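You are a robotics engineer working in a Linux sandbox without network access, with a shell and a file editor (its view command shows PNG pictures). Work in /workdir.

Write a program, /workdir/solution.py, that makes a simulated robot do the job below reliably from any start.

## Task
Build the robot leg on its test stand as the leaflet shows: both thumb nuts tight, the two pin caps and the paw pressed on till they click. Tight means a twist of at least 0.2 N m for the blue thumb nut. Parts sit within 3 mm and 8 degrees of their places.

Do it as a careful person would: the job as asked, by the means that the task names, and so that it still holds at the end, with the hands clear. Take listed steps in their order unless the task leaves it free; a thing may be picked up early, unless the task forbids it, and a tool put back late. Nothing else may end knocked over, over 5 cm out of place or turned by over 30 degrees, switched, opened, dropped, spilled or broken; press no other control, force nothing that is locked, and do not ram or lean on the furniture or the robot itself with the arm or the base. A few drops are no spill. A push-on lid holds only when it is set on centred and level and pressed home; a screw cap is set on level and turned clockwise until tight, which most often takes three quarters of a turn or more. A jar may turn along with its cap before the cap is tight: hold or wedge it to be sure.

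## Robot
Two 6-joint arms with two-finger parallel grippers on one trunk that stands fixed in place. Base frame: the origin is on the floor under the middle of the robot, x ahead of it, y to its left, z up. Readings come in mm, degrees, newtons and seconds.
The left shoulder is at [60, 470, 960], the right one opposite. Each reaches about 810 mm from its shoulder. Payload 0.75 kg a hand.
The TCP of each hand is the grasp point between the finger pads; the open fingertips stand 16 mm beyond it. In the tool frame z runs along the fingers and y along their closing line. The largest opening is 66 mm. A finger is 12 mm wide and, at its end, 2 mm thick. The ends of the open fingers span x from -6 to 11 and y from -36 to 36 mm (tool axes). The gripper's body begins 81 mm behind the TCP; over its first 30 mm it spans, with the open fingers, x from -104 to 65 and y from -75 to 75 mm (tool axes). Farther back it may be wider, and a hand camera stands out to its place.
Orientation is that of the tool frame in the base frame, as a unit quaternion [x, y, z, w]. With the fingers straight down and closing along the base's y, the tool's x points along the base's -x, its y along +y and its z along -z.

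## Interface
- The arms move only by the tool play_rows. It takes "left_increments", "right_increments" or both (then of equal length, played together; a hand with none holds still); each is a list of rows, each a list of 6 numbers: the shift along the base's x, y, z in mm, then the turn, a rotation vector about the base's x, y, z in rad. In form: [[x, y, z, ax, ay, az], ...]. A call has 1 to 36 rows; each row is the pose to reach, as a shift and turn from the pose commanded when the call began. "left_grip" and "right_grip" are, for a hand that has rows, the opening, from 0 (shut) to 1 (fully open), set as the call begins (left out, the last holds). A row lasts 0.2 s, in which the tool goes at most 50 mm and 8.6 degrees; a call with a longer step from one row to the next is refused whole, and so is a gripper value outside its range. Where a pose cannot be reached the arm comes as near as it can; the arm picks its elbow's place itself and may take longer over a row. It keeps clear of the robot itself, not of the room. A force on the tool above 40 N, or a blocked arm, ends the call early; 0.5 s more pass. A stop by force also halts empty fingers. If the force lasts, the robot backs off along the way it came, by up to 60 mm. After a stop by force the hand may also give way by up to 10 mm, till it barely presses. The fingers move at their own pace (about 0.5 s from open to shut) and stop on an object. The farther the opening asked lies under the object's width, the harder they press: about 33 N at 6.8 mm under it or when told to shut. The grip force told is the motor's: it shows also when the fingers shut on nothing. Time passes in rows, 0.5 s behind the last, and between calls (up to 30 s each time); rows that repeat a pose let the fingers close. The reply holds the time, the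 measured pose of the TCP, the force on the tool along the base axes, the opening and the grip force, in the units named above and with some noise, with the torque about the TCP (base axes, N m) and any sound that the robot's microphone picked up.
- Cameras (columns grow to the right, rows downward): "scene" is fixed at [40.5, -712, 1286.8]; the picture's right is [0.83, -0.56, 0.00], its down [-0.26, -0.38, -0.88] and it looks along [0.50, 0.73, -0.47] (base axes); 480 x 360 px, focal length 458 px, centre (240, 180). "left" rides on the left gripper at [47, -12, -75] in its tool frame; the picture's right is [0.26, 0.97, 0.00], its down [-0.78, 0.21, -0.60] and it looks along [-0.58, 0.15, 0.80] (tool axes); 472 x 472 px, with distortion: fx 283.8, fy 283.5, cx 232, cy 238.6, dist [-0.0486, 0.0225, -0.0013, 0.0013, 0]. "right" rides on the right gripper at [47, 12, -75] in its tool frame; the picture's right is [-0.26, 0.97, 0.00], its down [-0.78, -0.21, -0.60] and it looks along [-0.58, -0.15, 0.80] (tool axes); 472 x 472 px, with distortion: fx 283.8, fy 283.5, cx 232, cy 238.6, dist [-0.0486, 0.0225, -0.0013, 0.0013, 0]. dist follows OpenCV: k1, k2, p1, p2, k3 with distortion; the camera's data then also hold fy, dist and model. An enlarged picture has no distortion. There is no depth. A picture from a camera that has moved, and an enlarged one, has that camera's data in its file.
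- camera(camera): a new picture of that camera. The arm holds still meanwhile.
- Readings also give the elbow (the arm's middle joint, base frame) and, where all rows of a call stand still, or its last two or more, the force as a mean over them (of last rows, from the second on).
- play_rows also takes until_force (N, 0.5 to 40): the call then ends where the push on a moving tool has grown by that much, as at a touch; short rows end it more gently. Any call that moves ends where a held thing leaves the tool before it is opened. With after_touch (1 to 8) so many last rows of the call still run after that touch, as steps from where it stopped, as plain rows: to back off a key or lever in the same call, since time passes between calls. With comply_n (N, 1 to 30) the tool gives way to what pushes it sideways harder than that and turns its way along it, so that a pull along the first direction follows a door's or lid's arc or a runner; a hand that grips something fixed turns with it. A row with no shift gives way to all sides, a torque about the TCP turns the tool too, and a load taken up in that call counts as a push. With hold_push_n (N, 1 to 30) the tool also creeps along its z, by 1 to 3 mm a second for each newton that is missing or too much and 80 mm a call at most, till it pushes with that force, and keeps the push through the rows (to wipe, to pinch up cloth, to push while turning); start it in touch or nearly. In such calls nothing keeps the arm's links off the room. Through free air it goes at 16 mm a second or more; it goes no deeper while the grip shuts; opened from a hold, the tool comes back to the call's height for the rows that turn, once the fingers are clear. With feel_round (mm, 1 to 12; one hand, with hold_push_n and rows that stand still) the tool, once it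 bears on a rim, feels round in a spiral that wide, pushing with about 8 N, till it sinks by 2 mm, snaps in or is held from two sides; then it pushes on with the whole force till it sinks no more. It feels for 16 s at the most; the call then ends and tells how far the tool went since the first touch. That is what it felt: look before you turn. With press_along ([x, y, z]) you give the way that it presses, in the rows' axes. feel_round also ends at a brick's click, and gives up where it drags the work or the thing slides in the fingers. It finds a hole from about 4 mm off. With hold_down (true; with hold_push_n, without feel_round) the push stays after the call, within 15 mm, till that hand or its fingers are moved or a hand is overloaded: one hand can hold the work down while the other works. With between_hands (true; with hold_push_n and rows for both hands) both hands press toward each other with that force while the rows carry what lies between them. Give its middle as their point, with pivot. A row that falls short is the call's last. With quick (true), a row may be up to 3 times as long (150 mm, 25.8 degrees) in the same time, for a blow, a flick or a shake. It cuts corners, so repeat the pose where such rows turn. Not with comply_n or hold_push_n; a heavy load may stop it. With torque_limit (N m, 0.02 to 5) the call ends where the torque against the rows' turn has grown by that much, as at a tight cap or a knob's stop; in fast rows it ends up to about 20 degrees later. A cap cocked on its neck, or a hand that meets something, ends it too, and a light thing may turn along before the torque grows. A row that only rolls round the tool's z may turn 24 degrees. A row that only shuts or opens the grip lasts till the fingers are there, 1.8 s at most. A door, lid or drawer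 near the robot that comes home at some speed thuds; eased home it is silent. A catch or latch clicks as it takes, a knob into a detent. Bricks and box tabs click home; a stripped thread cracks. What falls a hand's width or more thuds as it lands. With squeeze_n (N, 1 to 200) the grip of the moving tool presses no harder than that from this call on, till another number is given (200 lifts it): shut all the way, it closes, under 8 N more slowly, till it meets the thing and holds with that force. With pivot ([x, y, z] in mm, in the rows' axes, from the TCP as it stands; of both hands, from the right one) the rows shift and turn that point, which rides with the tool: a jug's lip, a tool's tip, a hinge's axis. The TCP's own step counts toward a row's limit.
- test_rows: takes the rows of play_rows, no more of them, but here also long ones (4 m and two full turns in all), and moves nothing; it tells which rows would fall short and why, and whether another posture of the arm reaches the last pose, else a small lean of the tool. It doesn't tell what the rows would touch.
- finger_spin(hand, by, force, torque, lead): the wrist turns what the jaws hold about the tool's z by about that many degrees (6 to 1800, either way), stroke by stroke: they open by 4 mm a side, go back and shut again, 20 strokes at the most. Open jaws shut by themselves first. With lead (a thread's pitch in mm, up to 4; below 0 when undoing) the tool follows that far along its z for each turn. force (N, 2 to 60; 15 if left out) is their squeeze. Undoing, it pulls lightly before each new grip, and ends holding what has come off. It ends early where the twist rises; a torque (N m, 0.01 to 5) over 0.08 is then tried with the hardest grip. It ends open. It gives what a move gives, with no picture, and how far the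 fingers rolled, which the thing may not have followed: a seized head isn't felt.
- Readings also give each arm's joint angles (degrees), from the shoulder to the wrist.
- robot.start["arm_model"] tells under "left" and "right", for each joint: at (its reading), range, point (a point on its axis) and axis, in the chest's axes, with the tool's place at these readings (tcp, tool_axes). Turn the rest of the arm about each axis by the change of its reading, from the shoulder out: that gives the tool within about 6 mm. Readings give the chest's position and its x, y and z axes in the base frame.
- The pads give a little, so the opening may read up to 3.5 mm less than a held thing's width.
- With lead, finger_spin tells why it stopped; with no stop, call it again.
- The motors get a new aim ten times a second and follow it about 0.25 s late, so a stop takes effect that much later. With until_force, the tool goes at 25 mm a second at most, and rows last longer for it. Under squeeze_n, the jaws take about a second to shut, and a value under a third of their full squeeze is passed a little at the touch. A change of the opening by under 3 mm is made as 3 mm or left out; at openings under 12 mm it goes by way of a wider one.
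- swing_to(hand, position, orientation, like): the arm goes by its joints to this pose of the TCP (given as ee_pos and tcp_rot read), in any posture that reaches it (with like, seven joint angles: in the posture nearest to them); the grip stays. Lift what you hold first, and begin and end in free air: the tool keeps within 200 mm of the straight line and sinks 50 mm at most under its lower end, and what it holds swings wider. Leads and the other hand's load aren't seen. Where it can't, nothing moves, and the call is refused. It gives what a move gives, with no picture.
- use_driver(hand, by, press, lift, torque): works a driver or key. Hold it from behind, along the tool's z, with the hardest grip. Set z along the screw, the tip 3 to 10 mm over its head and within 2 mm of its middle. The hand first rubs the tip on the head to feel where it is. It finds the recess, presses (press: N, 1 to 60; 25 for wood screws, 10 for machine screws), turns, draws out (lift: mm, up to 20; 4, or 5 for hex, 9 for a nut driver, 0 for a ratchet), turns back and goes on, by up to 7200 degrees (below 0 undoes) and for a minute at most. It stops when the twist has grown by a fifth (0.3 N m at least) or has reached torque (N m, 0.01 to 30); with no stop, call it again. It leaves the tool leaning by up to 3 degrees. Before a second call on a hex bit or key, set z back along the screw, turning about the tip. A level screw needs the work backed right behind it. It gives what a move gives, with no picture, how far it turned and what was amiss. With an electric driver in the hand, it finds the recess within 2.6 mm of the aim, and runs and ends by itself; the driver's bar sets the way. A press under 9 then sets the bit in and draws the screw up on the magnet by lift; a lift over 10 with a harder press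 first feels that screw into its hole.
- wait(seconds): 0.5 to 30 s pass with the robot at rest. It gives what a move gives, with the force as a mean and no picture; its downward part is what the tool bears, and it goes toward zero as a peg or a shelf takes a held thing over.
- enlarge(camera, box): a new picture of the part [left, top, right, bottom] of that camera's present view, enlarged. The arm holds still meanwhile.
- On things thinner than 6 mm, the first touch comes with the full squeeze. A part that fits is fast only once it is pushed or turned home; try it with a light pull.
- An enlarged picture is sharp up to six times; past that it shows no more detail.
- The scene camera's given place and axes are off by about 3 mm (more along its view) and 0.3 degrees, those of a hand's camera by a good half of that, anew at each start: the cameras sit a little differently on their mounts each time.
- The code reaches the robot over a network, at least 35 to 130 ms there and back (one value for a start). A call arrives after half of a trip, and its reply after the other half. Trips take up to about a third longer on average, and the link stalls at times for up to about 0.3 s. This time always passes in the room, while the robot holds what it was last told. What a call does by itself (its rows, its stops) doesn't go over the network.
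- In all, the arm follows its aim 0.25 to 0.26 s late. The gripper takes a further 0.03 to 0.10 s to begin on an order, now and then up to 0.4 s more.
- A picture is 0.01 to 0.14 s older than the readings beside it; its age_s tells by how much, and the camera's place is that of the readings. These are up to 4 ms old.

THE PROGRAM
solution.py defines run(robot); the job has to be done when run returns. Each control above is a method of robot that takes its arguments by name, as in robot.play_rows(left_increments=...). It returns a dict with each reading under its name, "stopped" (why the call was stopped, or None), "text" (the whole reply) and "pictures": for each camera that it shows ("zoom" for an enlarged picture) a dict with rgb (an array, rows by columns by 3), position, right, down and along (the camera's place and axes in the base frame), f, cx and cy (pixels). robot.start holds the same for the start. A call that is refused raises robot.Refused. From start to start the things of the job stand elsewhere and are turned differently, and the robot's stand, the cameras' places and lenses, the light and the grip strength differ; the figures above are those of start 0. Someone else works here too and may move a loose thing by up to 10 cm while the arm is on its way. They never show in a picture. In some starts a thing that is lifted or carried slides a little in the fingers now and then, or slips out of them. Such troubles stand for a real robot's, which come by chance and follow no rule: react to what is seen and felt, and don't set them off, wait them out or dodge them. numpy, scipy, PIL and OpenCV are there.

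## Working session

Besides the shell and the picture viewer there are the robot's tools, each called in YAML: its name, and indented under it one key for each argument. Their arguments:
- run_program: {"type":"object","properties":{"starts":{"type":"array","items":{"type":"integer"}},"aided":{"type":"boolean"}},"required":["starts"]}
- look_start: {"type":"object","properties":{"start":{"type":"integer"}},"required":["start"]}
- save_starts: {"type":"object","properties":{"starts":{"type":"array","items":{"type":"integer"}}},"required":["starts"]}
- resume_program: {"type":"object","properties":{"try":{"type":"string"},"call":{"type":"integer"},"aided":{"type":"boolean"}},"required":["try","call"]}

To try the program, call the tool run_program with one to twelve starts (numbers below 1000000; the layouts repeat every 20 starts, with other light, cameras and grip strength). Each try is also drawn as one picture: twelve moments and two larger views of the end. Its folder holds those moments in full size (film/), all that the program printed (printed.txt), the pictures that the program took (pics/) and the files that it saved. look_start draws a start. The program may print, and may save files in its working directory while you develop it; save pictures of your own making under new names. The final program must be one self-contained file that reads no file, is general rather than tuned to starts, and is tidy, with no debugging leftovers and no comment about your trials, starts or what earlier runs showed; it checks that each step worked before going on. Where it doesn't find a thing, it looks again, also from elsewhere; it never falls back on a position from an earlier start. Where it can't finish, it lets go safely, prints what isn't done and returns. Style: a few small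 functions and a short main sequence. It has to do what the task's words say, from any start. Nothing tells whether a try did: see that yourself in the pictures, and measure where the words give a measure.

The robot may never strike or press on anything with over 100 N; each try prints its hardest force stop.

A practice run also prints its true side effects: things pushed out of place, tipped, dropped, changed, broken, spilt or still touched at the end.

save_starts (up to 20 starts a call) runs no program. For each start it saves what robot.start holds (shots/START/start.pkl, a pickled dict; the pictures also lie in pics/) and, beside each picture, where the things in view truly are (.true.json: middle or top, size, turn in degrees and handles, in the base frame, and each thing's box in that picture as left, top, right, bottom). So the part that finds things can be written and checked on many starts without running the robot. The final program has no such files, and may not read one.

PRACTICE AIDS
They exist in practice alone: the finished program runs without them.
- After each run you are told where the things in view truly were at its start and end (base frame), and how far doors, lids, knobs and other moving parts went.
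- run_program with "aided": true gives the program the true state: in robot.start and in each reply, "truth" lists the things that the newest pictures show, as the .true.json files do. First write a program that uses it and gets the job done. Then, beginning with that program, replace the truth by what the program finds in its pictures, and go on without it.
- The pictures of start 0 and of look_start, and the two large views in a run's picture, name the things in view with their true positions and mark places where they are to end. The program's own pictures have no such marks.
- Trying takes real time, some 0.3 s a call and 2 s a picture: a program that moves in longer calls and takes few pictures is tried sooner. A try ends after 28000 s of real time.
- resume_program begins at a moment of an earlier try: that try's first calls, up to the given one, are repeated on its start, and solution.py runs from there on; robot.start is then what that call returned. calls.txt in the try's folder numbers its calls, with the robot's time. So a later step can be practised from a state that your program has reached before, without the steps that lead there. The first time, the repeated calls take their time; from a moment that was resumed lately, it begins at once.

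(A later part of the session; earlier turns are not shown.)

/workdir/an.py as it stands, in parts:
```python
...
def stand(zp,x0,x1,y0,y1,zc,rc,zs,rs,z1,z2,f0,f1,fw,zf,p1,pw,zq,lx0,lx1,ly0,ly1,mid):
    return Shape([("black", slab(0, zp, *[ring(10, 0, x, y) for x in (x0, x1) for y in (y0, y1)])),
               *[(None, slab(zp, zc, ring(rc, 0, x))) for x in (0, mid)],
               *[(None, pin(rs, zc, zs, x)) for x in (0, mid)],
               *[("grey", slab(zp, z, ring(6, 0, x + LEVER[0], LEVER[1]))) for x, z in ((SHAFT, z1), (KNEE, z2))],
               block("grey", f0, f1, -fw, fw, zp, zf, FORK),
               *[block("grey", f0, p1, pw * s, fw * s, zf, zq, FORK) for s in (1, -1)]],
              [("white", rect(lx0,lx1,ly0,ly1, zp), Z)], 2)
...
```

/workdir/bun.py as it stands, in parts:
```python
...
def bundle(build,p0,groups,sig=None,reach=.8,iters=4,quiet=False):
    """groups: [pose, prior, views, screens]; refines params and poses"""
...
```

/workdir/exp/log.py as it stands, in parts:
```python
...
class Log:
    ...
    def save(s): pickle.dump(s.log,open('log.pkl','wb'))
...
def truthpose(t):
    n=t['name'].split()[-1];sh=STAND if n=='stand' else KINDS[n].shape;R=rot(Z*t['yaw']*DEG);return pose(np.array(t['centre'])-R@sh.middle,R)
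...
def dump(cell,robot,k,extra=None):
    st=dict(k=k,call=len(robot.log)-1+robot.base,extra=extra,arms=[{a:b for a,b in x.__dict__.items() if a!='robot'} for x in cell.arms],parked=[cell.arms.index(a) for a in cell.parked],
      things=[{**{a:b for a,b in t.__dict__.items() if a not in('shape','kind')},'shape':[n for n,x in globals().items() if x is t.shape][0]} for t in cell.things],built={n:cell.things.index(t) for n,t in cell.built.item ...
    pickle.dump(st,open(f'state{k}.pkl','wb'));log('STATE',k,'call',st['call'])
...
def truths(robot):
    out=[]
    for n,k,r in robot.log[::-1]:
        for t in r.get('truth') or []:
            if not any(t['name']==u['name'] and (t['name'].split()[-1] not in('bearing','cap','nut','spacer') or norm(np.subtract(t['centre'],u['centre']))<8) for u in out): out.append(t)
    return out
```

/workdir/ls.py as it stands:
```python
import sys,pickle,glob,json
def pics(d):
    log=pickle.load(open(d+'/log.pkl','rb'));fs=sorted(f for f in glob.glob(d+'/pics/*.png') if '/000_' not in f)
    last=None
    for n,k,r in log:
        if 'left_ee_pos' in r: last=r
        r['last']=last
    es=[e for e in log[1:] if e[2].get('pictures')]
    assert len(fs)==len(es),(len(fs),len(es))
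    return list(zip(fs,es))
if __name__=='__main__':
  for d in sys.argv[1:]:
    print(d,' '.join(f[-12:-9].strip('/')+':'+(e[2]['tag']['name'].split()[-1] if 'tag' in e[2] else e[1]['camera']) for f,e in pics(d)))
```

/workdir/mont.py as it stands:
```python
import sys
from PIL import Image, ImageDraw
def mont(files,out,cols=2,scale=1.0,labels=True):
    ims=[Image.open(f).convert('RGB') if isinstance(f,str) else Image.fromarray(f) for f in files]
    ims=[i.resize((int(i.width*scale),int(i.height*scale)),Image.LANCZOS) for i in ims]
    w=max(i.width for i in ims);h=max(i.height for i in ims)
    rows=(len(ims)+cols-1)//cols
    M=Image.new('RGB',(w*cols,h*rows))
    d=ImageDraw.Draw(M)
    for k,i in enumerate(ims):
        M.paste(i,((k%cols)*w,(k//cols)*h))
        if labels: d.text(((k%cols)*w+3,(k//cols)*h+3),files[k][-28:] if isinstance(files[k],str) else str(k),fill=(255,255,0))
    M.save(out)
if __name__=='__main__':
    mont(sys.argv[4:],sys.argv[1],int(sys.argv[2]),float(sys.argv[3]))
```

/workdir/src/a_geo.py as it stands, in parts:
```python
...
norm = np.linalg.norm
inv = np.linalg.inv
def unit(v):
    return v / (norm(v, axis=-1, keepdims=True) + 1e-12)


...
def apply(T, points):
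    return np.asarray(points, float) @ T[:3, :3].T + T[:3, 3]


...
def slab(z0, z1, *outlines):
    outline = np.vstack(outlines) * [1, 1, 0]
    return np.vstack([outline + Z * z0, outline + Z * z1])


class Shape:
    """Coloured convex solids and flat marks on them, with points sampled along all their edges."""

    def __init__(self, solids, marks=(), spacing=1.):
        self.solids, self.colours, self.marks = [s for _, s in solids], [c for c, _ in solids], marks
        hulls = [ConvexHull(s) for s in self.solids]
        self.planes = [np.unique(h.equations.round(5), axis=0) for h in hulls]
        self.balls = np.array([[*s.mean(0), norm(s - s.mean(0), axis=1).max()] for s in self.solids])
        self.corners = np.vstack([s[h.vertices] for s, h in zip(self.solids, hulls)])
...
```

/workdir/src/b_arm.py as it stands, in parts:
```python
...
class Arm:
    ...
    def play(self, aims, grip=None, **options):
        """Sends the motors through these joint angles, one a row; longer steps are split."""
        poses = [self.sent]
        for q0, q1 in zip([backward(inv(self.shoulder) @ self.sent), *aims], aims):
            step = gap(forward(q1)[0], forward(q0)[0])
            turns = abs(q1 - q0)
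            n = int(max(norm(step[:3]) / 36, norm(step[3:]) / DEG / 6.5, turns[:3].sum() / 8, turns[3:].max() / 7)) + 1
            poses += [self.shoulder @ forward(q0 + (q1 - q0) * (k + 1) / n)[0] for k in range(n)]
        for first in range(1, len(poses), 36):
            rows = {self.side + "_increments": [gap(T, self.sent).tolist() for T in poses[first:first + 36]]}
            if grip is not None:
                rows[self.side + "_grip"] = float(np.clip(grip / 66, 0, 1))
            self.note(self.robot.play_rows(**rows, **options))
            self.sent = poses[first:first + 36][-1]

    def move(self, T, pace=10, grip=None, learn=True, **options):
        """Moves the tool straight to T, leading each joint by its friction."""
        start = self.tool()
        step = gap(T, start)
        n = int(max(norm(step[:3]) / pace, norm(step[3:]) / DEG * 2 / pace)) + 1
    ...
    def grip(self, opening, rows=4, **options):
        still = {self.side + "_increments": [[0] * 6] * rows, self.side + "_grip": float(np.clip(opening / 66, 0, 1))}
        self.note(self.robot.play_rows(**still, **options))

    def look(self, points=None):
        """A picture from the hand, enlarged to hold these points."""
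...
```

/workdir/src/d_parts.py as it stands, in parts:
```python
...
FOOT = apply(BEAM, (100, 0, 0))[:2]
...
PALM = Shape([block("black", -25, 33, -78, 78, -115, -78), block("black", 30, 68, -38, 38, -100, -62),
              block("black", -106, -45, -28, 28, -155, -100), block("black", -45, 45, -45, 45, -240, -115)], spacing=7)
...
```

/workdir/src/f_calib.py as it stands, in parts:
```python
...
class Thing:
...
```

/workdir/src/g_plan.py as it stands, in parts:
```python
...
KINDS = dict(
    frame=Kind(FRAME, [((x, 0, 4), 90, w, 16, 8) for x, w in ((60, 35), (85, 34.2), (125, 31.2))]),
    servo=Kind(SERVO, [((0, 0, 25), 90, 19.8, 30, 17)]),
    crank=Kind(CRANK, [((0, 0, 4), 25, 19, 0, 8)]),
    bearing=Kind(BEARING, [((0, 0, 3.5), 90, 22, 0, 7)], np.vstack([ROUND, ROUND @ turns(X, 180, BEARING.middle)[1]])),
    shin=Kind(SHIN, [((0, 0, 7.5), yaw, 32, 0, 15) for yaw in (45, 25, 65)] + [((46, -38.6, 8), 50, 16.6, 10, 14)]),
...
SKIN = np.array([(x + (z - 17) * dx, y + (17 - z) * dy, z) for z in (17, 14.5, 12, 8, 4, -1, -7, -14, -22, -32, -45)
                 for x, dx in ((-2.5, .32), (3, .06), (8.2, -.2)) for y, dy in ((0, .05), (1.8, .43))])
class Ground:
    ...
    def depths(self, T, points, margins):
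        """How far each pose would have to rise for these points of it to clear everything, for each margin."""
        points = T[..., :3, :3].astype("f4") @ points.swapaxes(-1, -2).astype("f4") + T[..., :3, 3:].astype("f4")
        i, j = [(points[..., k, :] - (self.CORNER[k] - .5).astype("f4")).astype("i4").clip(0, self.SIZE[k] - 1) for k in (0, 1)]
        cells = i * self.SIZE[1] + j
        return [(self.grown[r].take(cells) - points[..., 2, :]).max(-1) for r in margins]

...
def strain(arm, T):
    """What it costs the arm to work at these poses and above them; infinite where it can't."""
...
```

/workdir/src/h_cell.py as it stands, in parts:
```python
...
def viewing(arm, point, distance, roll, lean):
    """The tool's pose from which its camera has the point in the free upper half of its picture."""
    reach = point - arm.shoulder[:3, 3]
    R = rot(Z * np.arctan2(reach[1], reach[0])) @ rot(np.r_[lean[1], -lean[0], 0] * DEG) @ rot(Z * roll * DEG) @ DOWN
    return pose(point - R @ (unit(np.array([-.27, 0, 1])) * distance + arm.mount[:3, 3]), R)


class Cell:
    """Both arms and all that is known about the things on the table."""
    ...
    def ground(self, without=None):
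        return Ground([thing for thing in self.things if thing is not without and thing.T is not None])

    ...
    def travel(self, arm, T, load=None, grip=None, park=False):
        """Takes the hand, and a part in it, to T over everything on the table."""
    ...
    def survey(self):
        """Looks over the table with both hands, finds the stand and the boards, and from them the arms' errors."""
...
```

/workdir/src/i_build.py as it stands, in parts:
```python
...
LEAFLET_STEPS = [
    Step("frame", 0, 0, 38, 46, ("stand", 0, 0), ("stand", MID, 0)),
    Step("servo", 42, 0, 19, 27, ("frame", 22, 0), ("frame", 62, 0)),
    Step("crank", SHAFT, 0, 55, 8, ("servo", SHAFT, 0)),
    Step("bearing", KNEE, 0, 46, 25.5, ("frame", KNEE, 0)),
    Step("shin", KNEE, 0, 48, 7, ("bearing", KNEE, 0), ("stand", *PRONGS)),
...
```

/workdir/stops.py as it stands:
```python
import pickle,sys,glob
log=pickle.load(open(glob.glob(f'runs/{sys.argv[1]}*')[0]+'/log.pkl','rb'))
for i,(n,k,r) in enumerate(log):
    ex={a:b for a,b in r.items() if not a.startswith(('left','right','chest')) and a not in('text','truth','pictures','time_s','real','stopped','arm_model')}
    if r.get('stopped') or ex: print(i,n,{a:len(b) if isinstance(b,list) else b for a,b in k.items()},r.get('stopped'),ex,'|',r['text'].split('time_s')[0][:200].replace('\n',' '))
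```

View /workdir/v/a.png

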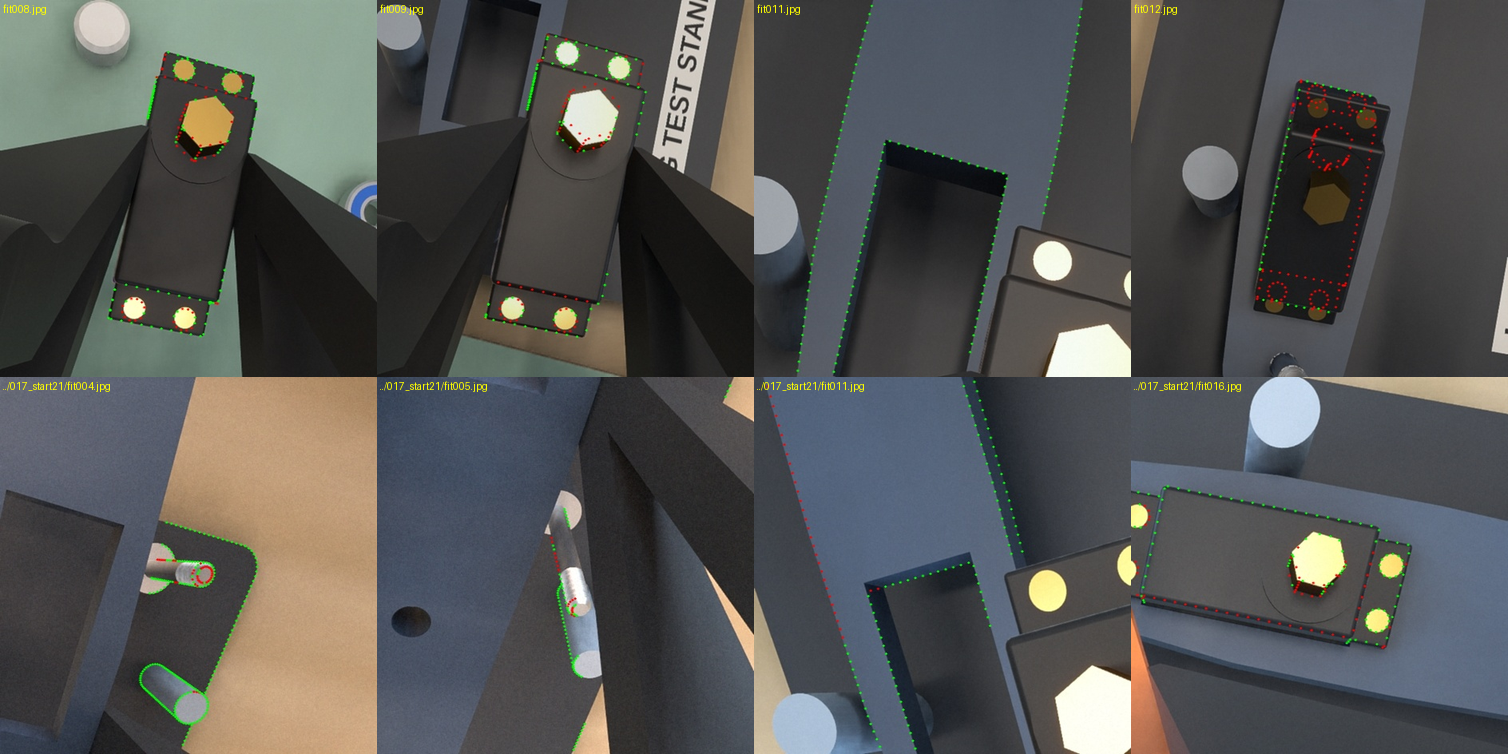

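```bash
cd /workdir && rm stops.py
python - <<'E'
s=open('src/a_geo.py').read()
a=s.index("class Shape:")
s=s[:a]+'''def span(planes, points, eye, margin):
    """From where to where the lines from these points (0) to the eye (1) run inside a convex solid."""
    start = points @ planes[:, :3].T + planes[:, 3] - margin
    slope = planes[:, :3] @ eye + planes[:, 3] - margin - start
    t = -start / np.where(abs(slope) < 1e-9, 1e-9, slope)
    return np.where(slope <= -1e-9, t, 0).max(1, initial=0), np.where(slope > -1e-9, t, 1).min(1, initial=1)


class Shape:
    """Coloured convex solids, with flat marks on them and upright holes in them, and points along all their edges."""

    def __init__(self, solids, marks=(), holes=(), spacing=1.):
        self.solids, self.colours = [s for _, s in solids], [c for c, _ in solids]
        hulls = [ConvexHull(s) for s in self.solids]
        self.planes = [np.unique(h.equations.round(5), axis=0) for h in hulls]
        self.holes = [np.unique(ConvexHull(slab(z0, z1, rim)).equations.round(5), axis=0) for rim, z0, z1 in holes]
        self.balls = np.array([[*s.mean(0), norm(s - s.mean(0), axis=1).max()] for s in self.solids])
        self.corners = np.vstack([s[h.vertices] for s, h in zip(self.solids, hulls)])
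        self.middle = (self.corners.min(0) + self.corners.max(0)) / 2
        self.radius = norm(self.corners - self.middle, axis=1).max()
        self.marks = [*marks, *[(None, rim + Z * z, Z * s) for rim, *levels in holes for z in levels for s in (1, -1)]]
        vertices, edges = [], []
        for points, hull in zip(self.solids, hulls):
            for f, k in itertools.product(range(len(hull.simplices)), range(3)):
                normals = hull.equations[[f, hull.neighbors[f, k]], :3]
                if f < hull.neighbors[f, k] and normals[0] @ normals[1] < .9999:
                    edges.append([*np.delete(hull.simplices[f], k) + len(vertices), *normals.ravel(), 0])
            vertices.extend(points)
        for _, points, normal in self.marks:
            n = len(points)
            edges += [[len(vertices) + i, len(vertices) + (i + 1) % n, *normal, *normal, 1] for i in range(n)]
            vertices.extend(points)
        vertices, edges = np.array(vertices), np.array(edges)
        ends = edges[:, :2].astype(int)
        count = np.ceil(norm(vertices[ends[:, 1]] - vertices[ends[:, 0]], axis=1) / spacing).astype(int)
        share = np.concatenate([(np.arange(n) + .5) / n for n in count])[:, None]
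        edges, ends = np.repeat(edges, count, 0), np.repeat(ends, count, 0)
        a, b, n1, n2 = vertices[ends[:, 0]], vertices[ends[:, 1]], edges[:, 2:5], edges[:, 5:8]
        points = a + share * (b - a)
        keep = ~self.inside(points, -.1)
        for out, face in ((n1, n2), (n2, n1)):
            along = unit(out - face * np.sum(out * face, 1, keepdims=True))
            keep &= ~self.inside(points + .3 * along - .05 * face) | self.inside(points + .3 * along + .05 * face)
        keep |= edges[:, 8] > 0
        self.points, self.tangents, self.n1, self.n2 = points[keep], unit(b - a)[keep], n1[keep], n2[keep]
        self.crease = ((np.sum(n1 * n2, 1) < .9) | (edges[:, 8] > 0))[keep]
        self.vertices, self.ends, self.share = vertices, ends[keep], share[keep]  # DEV
        self.probes = self.points[np.unique((self.points / 2 / spacing).round(), axis=0, return_index=True)[1]]

    def distance(self, points):
        """A lower bound of each point's distance from the solids; negative inside."""
        return np.min([(points @ p[:, :3].T + p[:, 3]).max(1) for p in self.planes], axis=0)

    def inside(self, points, margin=0.):
        return self.distance(points) < margin

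    def hides(self, points, eye, margin):
        """Which points cannot be seen from the eye, with the solids grown by the margin."""
        hidden = np.zeros(len(points), bool)
        rays = unit(points - eye)
        for planes, ball in zip(self.planes, self.balls):
            near = np.flatnonzero(~hidden & (norm(np.cross(rays, ball[:3] - eye), axis=1) < ball[3] + 2 * abs(margin)))
            enter, leave = span(planes, points[near], eye, margin)
            for hole in self.holes if margin < 0 else ():
                first, last = span(hole, points[near], eye, -margin)
                leave[(first <= enter) & (last >= leave)] = 0
            hidden[near] = enter < leave
        return hidden

    def outline(self, eye):
        """Indices of the edge points that face the eye."""
        to_eye = eye - self.points
        f1, f2 = np.sum(self.n1 * to_eye, 1) > 0, np.sum(self.n2 * to_eye, 1) > 0
        return np.flatnonzero((f1 != f2) | (self.crease & f1))
'''
open('src/a_geo.py','w').write(s)
s=open('src/d_parts.py').read()
s=s.replace("Z)], 2)","Z)], spacing=2)").replace("], 1.5)","], spacing=1.5)")
open('src/d_parts.py','w').write(s)
s=open('src/b_arm.py').read()
s=s.replace('''            self.sent = poses[first:first + 36][-1]
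''','''            self.sent = poses[first:first + 36][-1]
            if self.reply["stopped"]:
                log('STOP', self.reply["stopped"])  # DEV
                self.sent = self.read
                return
''')
open('src/b_arm.py','w').write(s)
E
cat > exp/e14.py <<'E'
def run(robot):
    robot=Log(robot);rng=np.random.default_rng(1)
    try:
        cell=Cell(robot);cell.survey();tr=truths(robot)
        G=cell.stand.T@inv(truthpose([t for t in tr if 'stand' in t['name']][0]));G[2,3]=0
        for t in tr:
            n=t['name'].split()[-1]
            if n in KINDS: p=Thing(n,KINDS[n].shape,G@truthpose(t));p.kind=KINDS[n];p.tilt=t['tilt'];cell.things.append(p)
        jobs=[(cell.stand,x,40) for x in((0,0,62),(107,0,62),(50,10,50),(160,10,50),(230,-50,45),(60,-60,10))];seen=set()
        for p in cell.things[4:]:
            if p.tilt>3 or p.name in seen: continue
            seen.add(p.name)
            jobs+=[(p,x,r) for x,r in {'frame':[((0,0,8),25),((42,0,4),32),((107,0,8),25),((167,0,18),25)],'rod':[((0,0,3),15),((115,0,3),15)],'cover':[((0,0,3),18),((107,0,3),18),((167,0,3),18)],'shin':[((-3,8,15),30),((*FOOT,15),22),((38,-32,8),35)]}.get(p.name,[(p.shape.middle,p.shape.radius)])]
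        out=[];ground=cell.ground();finger=SKIN+Y*33;hand=np.vstack([finger,finger*[1,-1,1],PALM.probes])
        for th,x,r in jobs:
            P=apply(th.T,x);A=min(cell.arms,key=lambda a:norm(P-a.shoulder[:3,3]));n=0
            for _ in range(300):
                T=viewing(A,P,rng.uniform(115,170),rng.uniform(-160,160),rng.uniform(-42,42,2))
                if not np.isfinite(strain(A,T)) or ground.depths(T,hand,[10])[0]>-12 or T[2,2]>-.6: continue
                cell.travel(A,T);A.grip(66,2);v=A.look(P+r*np.vstack([np.eye(3),-np.eye(3)])*1.1)
                out.append((th.name,cell.things.index(th),{k:getattr(v,k) for k in('T','f','centre','size','q','opening','tool')},cv2.imencode('.png',v.rgb)[1],A.side));n+=1
                if n==(3 if th.shape.radius>50 else 6): break
        cell.built={};dump(cell,robot,0);pickle.dump(out,open('close.pkl','wb'))
    finally: robot.save()
E
./mk e14
```

```text
(no output)
```

run_program:
  starts: [27,30]
  aided: true

```text
start 27: the program ran to its end; ended at 1078 s after 489 calls; force stops 0; side effects: none; picture: runs/018_start27/film.png
truly, at the start (base frame, mm): leg test stand middle [391.0, 108.0, 782.0], turned -86.0 degrees; dark thigh frame middle [303.0, 396.0, 776.0], turned -90.0 degrees; purple knee servo middle [384.0, -127.0, 773.0], turned -29.0 degrees; orange crank middle [314.0, -86.0, 761.0], turned 137.0 degrees; small knee bearing middle [268.0, 11.0, 743.0], turned -171.0 degrees; small knee bearing middle [368.0, -196.0, 754.0], turned -126.0 degrees; pale shin middle [493.0, 393.0, 765.0], turned -50.0 degrees; orange link rod middle [361.0, 395.0, 762.0], turned -90.0 degrees; aluminium spacer middle [279.0, -256.0, 761.0], turned -25.0 degrees; aluminium spacer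 middle [261.0, -25.0, 750.0], turned -109.0 degrees; white thigh cover middle [417.0, 396.0, 762.0], turned -90.0 degrees; white pin cap middle [443.0, -128.0, 756.0], turned 104.0 degrees; white pin cap middle [348.0, -309.0, 756.0], turned -106.0 degrees; blue thumb nut middle [501.0, -107.0, 758.0], turned -102.0 degrees; blue thumb nut middle [477.0, -302.0, 758.0], turned -90.0 degrees; black rubber paw middle [275.0, -301.0, 760.0], turned 73.0 degrees
truly, at the end (base frame, mm): leg test stand middle [391.0, 108.0, 782.0], turned -86.0 degrees; dark thigh frame middle [303.0, 396.0, 776.0], turned -90.0 degrees; purple knee servo middle [384.0, -127.0, 773.0], turned -29.0 degrees; orange crank middle [314.0, -86.0, 761.0], turned 137.0 degrees; small knee bearing middle [268.0, 11.0, 743.0], turned -171.0 degrees; small knee bearing middle [368.0, -196.0, 754.0], turned -126.0 degrees; pale shin middle [493.0, 393.0, 765.0], turned -50.0 degrees; orange link rod middle [361.0, 395.0, 762.0], turned -90.0 degrees; aluminium spacer middle [279.0, -256.0, 761.0], turned -25.0 degrees; aluminium spacer middle [261.0, -25.0, 750.0], turned -109.0 degrees; white thigh cover middle [417.0, 396.0, 762.0], turned -90.0 degrees; white pin cap middle [443.0, -128.0, 756.0], turned 104.0 degrees; white pin cap middle [348.0, -309.0, 756.0], turned -106.0 degrees; blue thumb nut middle [501.0, -107.0, 758.0], turned -102.0 degrees; blue thumb nut middle [477.0, -302.0, 758.0], turned -90.0 degrees; black rubber paw middle [275.0, -301.0, 760.0], turned 73.0 degrees

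start 30: the program ran to its end; ended at 1024 s after 473 calls; force stops 0; side effects: none; picture: runs/018_start30/film.png
truly, at the start (base frame, mm): leg test stand middle [395.0, 67.0, 782.0], turned -19.0 degrees; dark thigh frame middle [349.0, 331.0, 776.0], turned -87.0 degrees; purple knee servo middle [373.0, -251.0, 773.0], turned 39.0 degrees; orange crank middle [428.0, -169.0, 761.0], turned 34.0 degrees; small knee bearing middle [322.0, -89.0, 743.0], turned -21.0 degrees; pale shin middle [538.0, 338.0, 765.0], turned -47.0 degrees; orange link rod middle [407.0, 333.0, 762.0], turned -87.0 degrees; aluminium spacer middle [498.0, -265.0, 761.0], turned 23.0 degrees; aluminium spacer middle [501.0, -223.0, 761.0], turned -90.0 degrees; white thigh cover middle [463.0, 337.0, 762.0], turned -87.0 degrees; white pin cap middle [498.0, -146.0, 756.0], turned 126.0 degrees; white pin cap middle [545.0, -381.0, 745.0], turned 164.0 degrees; blue thumb nut middle [534.0, -102.0, 747.0], turned -51.0 degrees; blue thumb nut middle [639.0, -247.0, 747.0], turned 34.0 degrees; black rubber paw middle [364.0, -328.0, 760.0], turned 121.0 degrees; leg fittings board middle [455.0, -245.0, 753.0], turned -90.0 degrees
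truly, at the end (base frame, mm): leg test stand middle [395.0, 67.0, 782.0], turned -19.0 degrees; dark thigh frame middle [349.0, 331.0, 776.0], turned -87.0 degrees; purple knee servo middle [373.0, -251.0, 773.0], turned 39.0 degrees; orange crank middle [428.0, -169.0, 761.0], turned 34.0 degrees; small knee bearing middle [322.0, -89.0, 743.0], turned -21.0 degrees; pale shin middle [538.0, 338.0, 765.0], turned -47.0 degrees; orange link rod middle [407.0, 333.0, 762.0], turned -87.0 degrees; aluminium spacer middle [498.0, -265.0, 761.0], turned 23.0 degrees; aluminium spacer middle [501.0, -223.0, 761.0], turned -90.0 degrees; white thigh cover middle [463.0, 337.0, 762.0], turned -87.0 degrees; white pin cap middle [498.0, -146.0, 756.0], turned 126.0 degrees; white pin cap middle [545.0, -381.0, 745.0], turned 164.0 degrees; blue thumb nut middle [534.0, -102.0, 747.0], turned -51.0 degrees; black rubber paw middle [364.0, -328.0, 760.0], turned 121.0 degrees; leg fittings board middle [455.0, -245.0, 753.0], turned -90.0 degrees; leg frame board middle [451.0, 336.0, 753.0], turned -87.0 degrees
```

```bash
cd /workdir && wc -l src/*.py exp/log.py exp/e13.py exp/e14.py off.py bun.py
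```

```text
  160 src/a_geo.py
  157 src/b_arm.py
  124 src/c_fit.py
   72 src/d_parts.py
  105 src/e_colour.py
   55 src/f_calib.py
  123 src/g_plan.py
  185 src/h_cell.py
   81 src/i_build.py
   48 exp/log.py
   43 exp/e13.py
   24 exp/e14.py
   38 off.py
   21 bun.py
 1236 total
```

```bash
cd /workdir && cat src/a_geo.py src/b_arm.py
```

```text
import itertools

import cv2
import numpy as np
from scipy.spatial import ConvexHull
from scipy.spatial.transform import Rotation

# ---------------------------------------------------------------- poses (4 x 4, mm)

X, Y, Z = np.eye(3)
DEG = np.pi / 180
norm = np.linalg.norm
inv = np.linalg.inv


def unit(v):
    return v / (norm(v, axis=-1, keepdims=True) + 1e-12)


def pose(p=(0, 0, 0), R=np.eye(3)):
    T = np.eye(4)
    T[:3, :3], T[:3, 3] = R, p
    return T


def rot(vector):
    return cv2.Rodrigues(np.array(vector, float))[0]


def rotvec(R):
    return Rotation.from_matrix(R[:3, :3]).as_rotvec()


def flat(x, y, z, yaw=0):
    return pose((x, y, z), rot(Z * yaw * DEG))


def yaw_of(T):
    return np.arctan2(T[1, 0], T[0, 0]) / DEG


def apply(T, points):
    return np.asarray(points, float) @ T[:3, :3].T + T[:3, 3]


def moved(T, step):
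    """T shifted and turned about its own origin, both along the outer axes."""
    return pose(T[:3, 3] + step[:3], rot(step[3:]) @ T[:3, :3])


def gap(A, B):
    """The step that moves B to A."""
    return np.r_[A[:3, 3] - B[:3, 3], rotvec(A[:3, :3] @ B[:3, :3].T)]


def swing(a, b):
    """The least turn that takes direction a to b."""
    axis = np.cross(a, b)
    return rot(unit(axis if norm(axis) > 1e-9 else np.cross(a, [.6, .8, 0])) * np.arctan2(norm(axis), a @ b))


# ---------------------------------------------------------------- shapes


def ring(r, z, x=0, y=0, n=36, start=0):
    a = np.arange(n) * 2 * np.pi / n + start * DEG
    return np.c_[x + r * np.cos(a), y + r * np.sin(a), np.full(n, z)]


def lathe(profile, x=0, y=0, n=36):
    return np.vstack([ring(r, z, x, y, n) for r, z in profile])


def pin(r, z0, z1, x=0, y=0, chamfer=1):
    return lathe([(r, z0), (r, z1 - chamfer), (r - chamfer, z1)], x, y, 24)


def rect(x0, x1, y0, y1, z=0):
    return np.array([(x0, y0, z), (x1, y0, z), (x1, y1, z), (x0, y1, z)], float)


def slab(z0, z1, *outlines):
    outline = np.vstack(outlines) * [1, 1, 0]
    return np.vstack([outline + Z * z0, outline + Z * z1])


def span(planes, points, eye, margin):
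    """From where to where the lines from these points (0) to the eye (1) run inside a convex solid."""
    start = points @ planes[:, :3].T + planes[:, 3] - margin
    slope = planes[:, :3] @ eye + planes[:, 3] - margin - start
    t = -start / np.where(abs(slope) < 1e-9, 1e-9, slope)
    return np.where(slope <= -1e-9, t, 0).max(1, initial=0), np.where(slope > -1e-9, t, 1).min(1, initial=1)


class Shape:
    """Coloured convex solids, with flat marks on them and upright holes in them, and points along all their edges."""

    def __init__(self, solids, marks=(), holes=(), spacing=1.):
        self.solids, self.colours = [s for _, s in solids], [c for c, _ in solids]
        hulls = [ConvexHull(s) for s in self.solids]
        self.planes = [np.unique(h.equations.round(5), axis=0) for h in hulls]
        self.holes = [np.unique(ConvexHull(slab(z0, z1, rim)).equations.round(5), axis=0) for rim, z0, z1 in holes]
        self.balls = np.array([[*s.mean(0), norm(s - s.mean(0), axis=1).max()] for s in self.solids])
        self.corners = np.vstack([s[h.vertices] for s, h in zip(self.solids, hulls)])
        self.middle = (self.corners.min(0) + self.corners.max(0)) / 2
        self.radius = norm(self.corners - self.middle, axis=1).max()
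        self.marks = [*marks, *[(None, rim + Z * z, Z * s) for rim, *levels in holes for z in levels for s in (1, -1)]]
        vertices, edges = [], []
        for points, hull in zip(self.solids, hulls):
            for f, k in itertools.product(range(len(hull.simplices)), range(3)):
                normals = hull.equations[[f, hull.neighbors[f, k]], :3]
                if f < hull.neighbors[f, k] and normals[0] @ normals[1] < .9999:
                    edges.append([*np.delete(hull.simplices[f], k) + len(vertices), *normals.ravel(), 0])
            vertices.extend(points)
        for _, points, normal in self.marks:
            n = len(points)
            edges += [[len(vertices) + i, len(vertices) + (i + 1) % n, *normal, *normal, 1] for i in range(n)]
            vertices.extend(points)
        vertices, edges = np.array(vertices), np.array(edges)
        ends = edges[:, :2].astype(int)
        count = np.ceil(norm(vertices[ends[:, 1]] - vertices[ends[:, 0]], axis=1) / spacing).astype(int)
        share = np.concatenate([(np.arange(n) + .5) / n for n in count])[:, None]
        edges, ends = np.repeat(edges, count, 0), np.repeat(ends, count, 0)
        a, b, n1, n2 = vertices[ends[:, 0]], vertices[ends[:, 1]], edges[:, 2:5], edges[:, 5:8]
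        points = a + share * (b - a)
        keep = ~self.inside(points, -.1)
        for out, face in ((n1, n2), (n2, n1)):
            along = unit(out - face * np.sum(out * face, 1, keepdims=True))
            keep &= ~self.inside(points + .3 * along - .05 * face) | self.inside(points + .3 * along + .05 * face)
        keep |= edges[:, 8] > 0
        self.points, self.tangents, self.n1, self.n2 = points[keep], unit(b - a)[keep], n1[keep], n2[keep]
        self.crease = ((np.sum(n1 * n2, 1) < .9) | (edges[:, 8] > 0))[keep]
        self.vertices, self.ends, self.share = vertices, ends[keep], share[keep]  # DEV
        self.probes = self.points[np.unique((self.points / 2 / spacing).round(), axis=0, return_index=True)[1]]

    def distance(self, points):
        """A lower bound of each point's distance from the solids; negative inside."""
        return np.min([(points @ p[:, :3].T + p[:, 3]).max(1) for p in self.planes], axis=0)

    def inside(self, points, margin=0.):
        return self.distance(points) < margin

    def hides(self, points, eye, margin):
        """Which points cannot be seen from the eye, with the solids grown by the margin."""
        hidden = np.zeros(len(points), bool)
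        rays = unit(points - eye)
        for planes, ball in zip(self.planes, self.balls):
            near = np.flatnonzero(~hidden & (norm(np.cross(rays, ball[:3] - eye), axis=1) < ball[3] + 2 * abs(margin)))
            enter, leave = span(planes, points[near], eye, margin)
            for hole in self.holes if margin < 0 else ():
                first, last = span(hole, points[near], eye, -margin)
                leave[(first <= enter) & (last >= leave)] = 0
            hidden[near] = enter < leave
        return hidden

    def outline(self, eye):
        """Indices of the edge points that face the eye."""
        to_eye = eye - self.points
        f1, f2 = np.sum(self.n1 * to_eye, 1) > 0, np.sum(self.n2 * to_eye, 1) > 0
        return np.flatnonzero((f1 != f2) | (self.crease & f1))


# ---------------------------------------------------------------- the arms

LOWEST_JOINTS = np.array([-170, -100, 14, -120, 12, -170])
HIGHEST_JOINTS = np.array([170, 67, 172, 120, 122, 170])
FRICTION = np.array([.3, .65, .5, .12, .12, .3])        # degrees by which each joint trails its aim
WEIGHT = 6.8                                            # newtons that make the arm sag so
SAG = np.array([0, .14, .1, .16, .11, 0])               # degrees of sag for each mm that a degree lifts the tool


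def forward(q):
    """The tool's pose from the shoulder at joint angles q, and how each degree of them moves it."""
    T, frames = np.eye(4), []
    links = (0, 0, 0), (0, 0, 0), (59.55, 0, 300), (0, 0, 300), (0, 0, 0), (0, 0, 0)
    for angle, axis, link in zip(q, (Z, Y, Y, Z, Y, Z), links):
        T = T @ pose(link, rot(axis * angle * DEG))
        frames.append((T[:3, 3], T[:3, :3] @ axis))
    T = T @ pose(Z * 199.8)
    points, axes = np.array(frames).transpose(1, 0, 2)
    return T, np.c_[np.cross(axes, T[:3, 3] - points), axes].T * DEG


def backward(T):
    """The joint angles, elbow up, that put the tool at T from the shoulder; the elbow's is 0 out of reach."""
    x, y, z = np.moveaxis(T[..., :3, 3] - 199.8 * T[..., :3, 2], -1, 0)
    upper, offset = np.hypot(59.55, 300), np.arctan2(59.55, 300)
    bend = np.arccos(np.clip((x * x + y * y + z * z - upper ** 2 - 300 ** 2) / (600 * upper), -1, 1))
    lean = np.arctan2(np.hypot(x, y), z) - np.arctan2(300 * np.sin(bend), upper + 300 * np.cos(bend))
    turn = np.arctan2(y, x)
    forearm = Rotation.from_euler("yz", np.stack([lean + bend, turn], -1)).as_matrix()
    M = np.moveaxis(forearm.swapaxes(-1, -2) @ T[..., :3, :3], (-2, -1), (0, 1))
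    wrist = np.arctan2(M[1, 2], M[0, 2]), np.arccos(np.clip(M[2, 2], -1, 1)), np.arctan2(M[2, 1], -M[2, 0])
    return np.stack([turn, lean - offset, (bend + offset) * (bend > 0), *wrist], -1) / DEG


def camera_pose(picture):
    axes = np.array([picture["right"], picture["down"], picture["along"]]).T
    return pose(picture["position"], Rotation.from_matrix(axes).as_matrix())


class Arm:
    """One arm: its readings, the errors in them, and moves that allow for its soft, sticky joints."""

    def __init__(self, robot, side):
        self.robot, self.side = robot, side
        s = self.sign = 1 if side == "left" else -1
        self.shoulder = pose((60, 470 * s, 960))
        self.errors, self.blind = np.zeros(17), 3.
        self.seat = camera_pose(dict(position=(47, -12.6 * s, -75.5), right=(.2565 * s, .9665, 0),
                                     down=(-.7755, .206 * s, -.5965), along=(-.577, .153 * s, .8025)))
        self.note(robot.start)
        self.told_mount = inv(self.read) @ camera_pose(robot.start["pictures"][side])
        self.sent = self.shoulder @ forward(self.q + self.sag(self.q))[0]
        self.trim, self.way, self.green = np.zeros(6), np.zeros(6), None

    def note(self, reply):
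        self.reply = reply
        self.read = pose(reply[self.side + "_ee_pos"], Rotation.from_quat(reply[self.side + "_tcp_rot"]).as_matrix())
        self.q = backward(inv(self.shoulder) @ self.read)
        self.opening = reply[self.side + "_opening"]

    def base(self):
        return moved(self.shoulder, np.r_[self.errors[6:9], self.errors[9:11] * DEG, 0])

    @property
    def mount(self):
        return moved(self.seat, self.errors[11:] * np.repeat([1, DEG], 3))

    def tool(self, q=None):
        """Where the tool truly is at these readings."""
        return self.base() @ forward((self.q if q is None else q) + self.errors[:6])[0]

    def joints(self, T):
        """The readings at which the tool truly is at T."""
        return backward(inv(self.base()) @ T) - self.errors[:6]

    def slopes(self, q, point):
        """How each of the errors moves what the camera sees at this point."""
        def about(steps, origin):
            return np.vstack([steps[:3] + np.cross(steps[3:].T, point - origin).T, steps[3:]])
        tool, units = self.tool(q), np.diag(np.repeat([1, DEG], 3))
        return np.hstack([about(forward(q + self.errors[:6])[1], tool[:3, 3]), about(units[:, :5], self.base()[:3, 3]),
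                          about(np.kron(np.eye(2), tool[:3, :3]) @ units, (tool @ self.mount)[:3, 3])])

    def sag(self, q):
        return SAG * forward(q)[1][2]

    def play(self, aims, grip=None, **options):
        """Sends the motors through these joint angles, one a row; longer steps are split."""
        poses = [self.sent]
        for q0, q1 in zip([backward(inv(self.shoulder) @ self.sent), *aims], aims):
            step = gap(forward(q1)[0], forward(q0)[0])
            turns = abs(q1 - q0)
            n = int(max(norm(step[:3]) / 36, norm(step[3:]) / DEG / 6.5, turns[:3].sum() / 8, turns[3:].max() / 7)) + 1
            poses += [self.shoulder @ forward(q0 + (q1 - q0) * (k + 1) / n)[0] for k in range(n)]
        for first in range(1, len(poses), 36):
            rows = {self.side + "_increments": [gap(T, self.sent).tolist() for T in poses[first:first + 36]]}
            if grip is not None:
                rows[self.side + "_grip"] = float(np.clip(grip / 66, 0, 1))
            self.note(self.robot.play_rows(**rows, **options))
            self.sent = poses[first:first + 36][-1]
            if self.reply["stopped"]:
                log('STOP', self.reply["stopped"])  # DEV
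                self.sent = self.read
                return

    def move(self, T, pace=10, grip=None, learn=True, **options):
        """Moves the tool straight to T, leading each joint by its friction."""
        start = self.tool()
        step = gap(T, start)
        n = int(max(norm(step[:3]) / pace, norm(step[3:]) / DEG * 2 / pace)) + 1
        path = [self.q] + [self.joints(moved(start, step * (k + 1) / n)).clip(LOWEST_JOINTS - 2, HIGHEST_JOINTS + 2) for k in range(n)]
        aims = []
        for q0, q1 in zip(path, path[1:]):
            moving = abs(q1 - q0) * n * norm(forward(q1)[1].T * [1, 1, .5, 40, 40, 40], axis=1) > .15
            self.way = np.where(moving, np.sign(q1 - q0), self.way)
            aims.append(np.where(moving, q1, q0) + self.sag(q1) + self.trim + self.way * FRICTION * np.where(moving, 1, .5))
        self.play(aims + aims[-1:], grip, **options)
        self.aim = aims[-1]
        if learn:
            self.trim += .4 * np.clip(path[-1] - self.q, -.3, .3) * moving

    def bear(self, T, push, radius=0., rows=10):
        """Presses down with about so many newtons where the tool stands, near T, and circles with the wrist."""
        q = self.joints(T)
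        J = forward(q)[1]
        lead = np.tanh((q - self.q) * norm(J[:2], axis=0) / .5)
        lead[1] = 1
        self.way = np.sign(lead)
        aim = q + self.sag(q) * (1 - push / WEIGHT) + self.trim + lead * FRICTION
        circle = ring(radius, 0, n=rows, start=radius * 500)[:, :2] @ np.linalg.pinv(J[:2, 3:5], .2).T
        self.play([*aim + np.pad(circle, ((0, 0), (3, 1))), aim, aim])

    def settle(self, T, points=((0, 0, 13),), within=.5, tries=6):
        """Corrects the tool till these points of it stand over their places."""
        for _ in range(tries):
            miss = apply(self.tool(), points) - apply(T, points)
            if norm(miss[:, :2], axis=1).max() < within and abs(miss[:, 2]).max() < 1.5:
                return True
            self.move(T)
        return False

    def grip(self, opening, rows=4, **options):
        still = {self.side + "_increments": [[0] * 6] * rows, self.side + "_grip": float(np.clip(opening / 66, 0, 1))}
        self.note(self.robot.play_rows(**still, **options))

    def look(self, points=None):
        """A picture from the hand, enlarged to hold these points."""
        box = np.array([0., 0, 472, 472])
        if points is not None:
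            c = apply(inv(self.tool() @ self.mount), points)
            pixels = (c[:, :2] / np.maximum(c[:, 2:], 10) * 281 + [232, 238]).clip(0, 472)
            half = np.clip(np.ptp(pixels, axis=0).max() / 2 + 10, 40, 236)
            middle = ((pixels.min(0) + pixels.max(0)) / 2).clip(half, 472 - half)
            box = np.r_[middle - half, middle + half]
        return View(self.robot.enlarge(camera=self.side, box=box.round().tolist())["pictures"]["zoom"], self)
```

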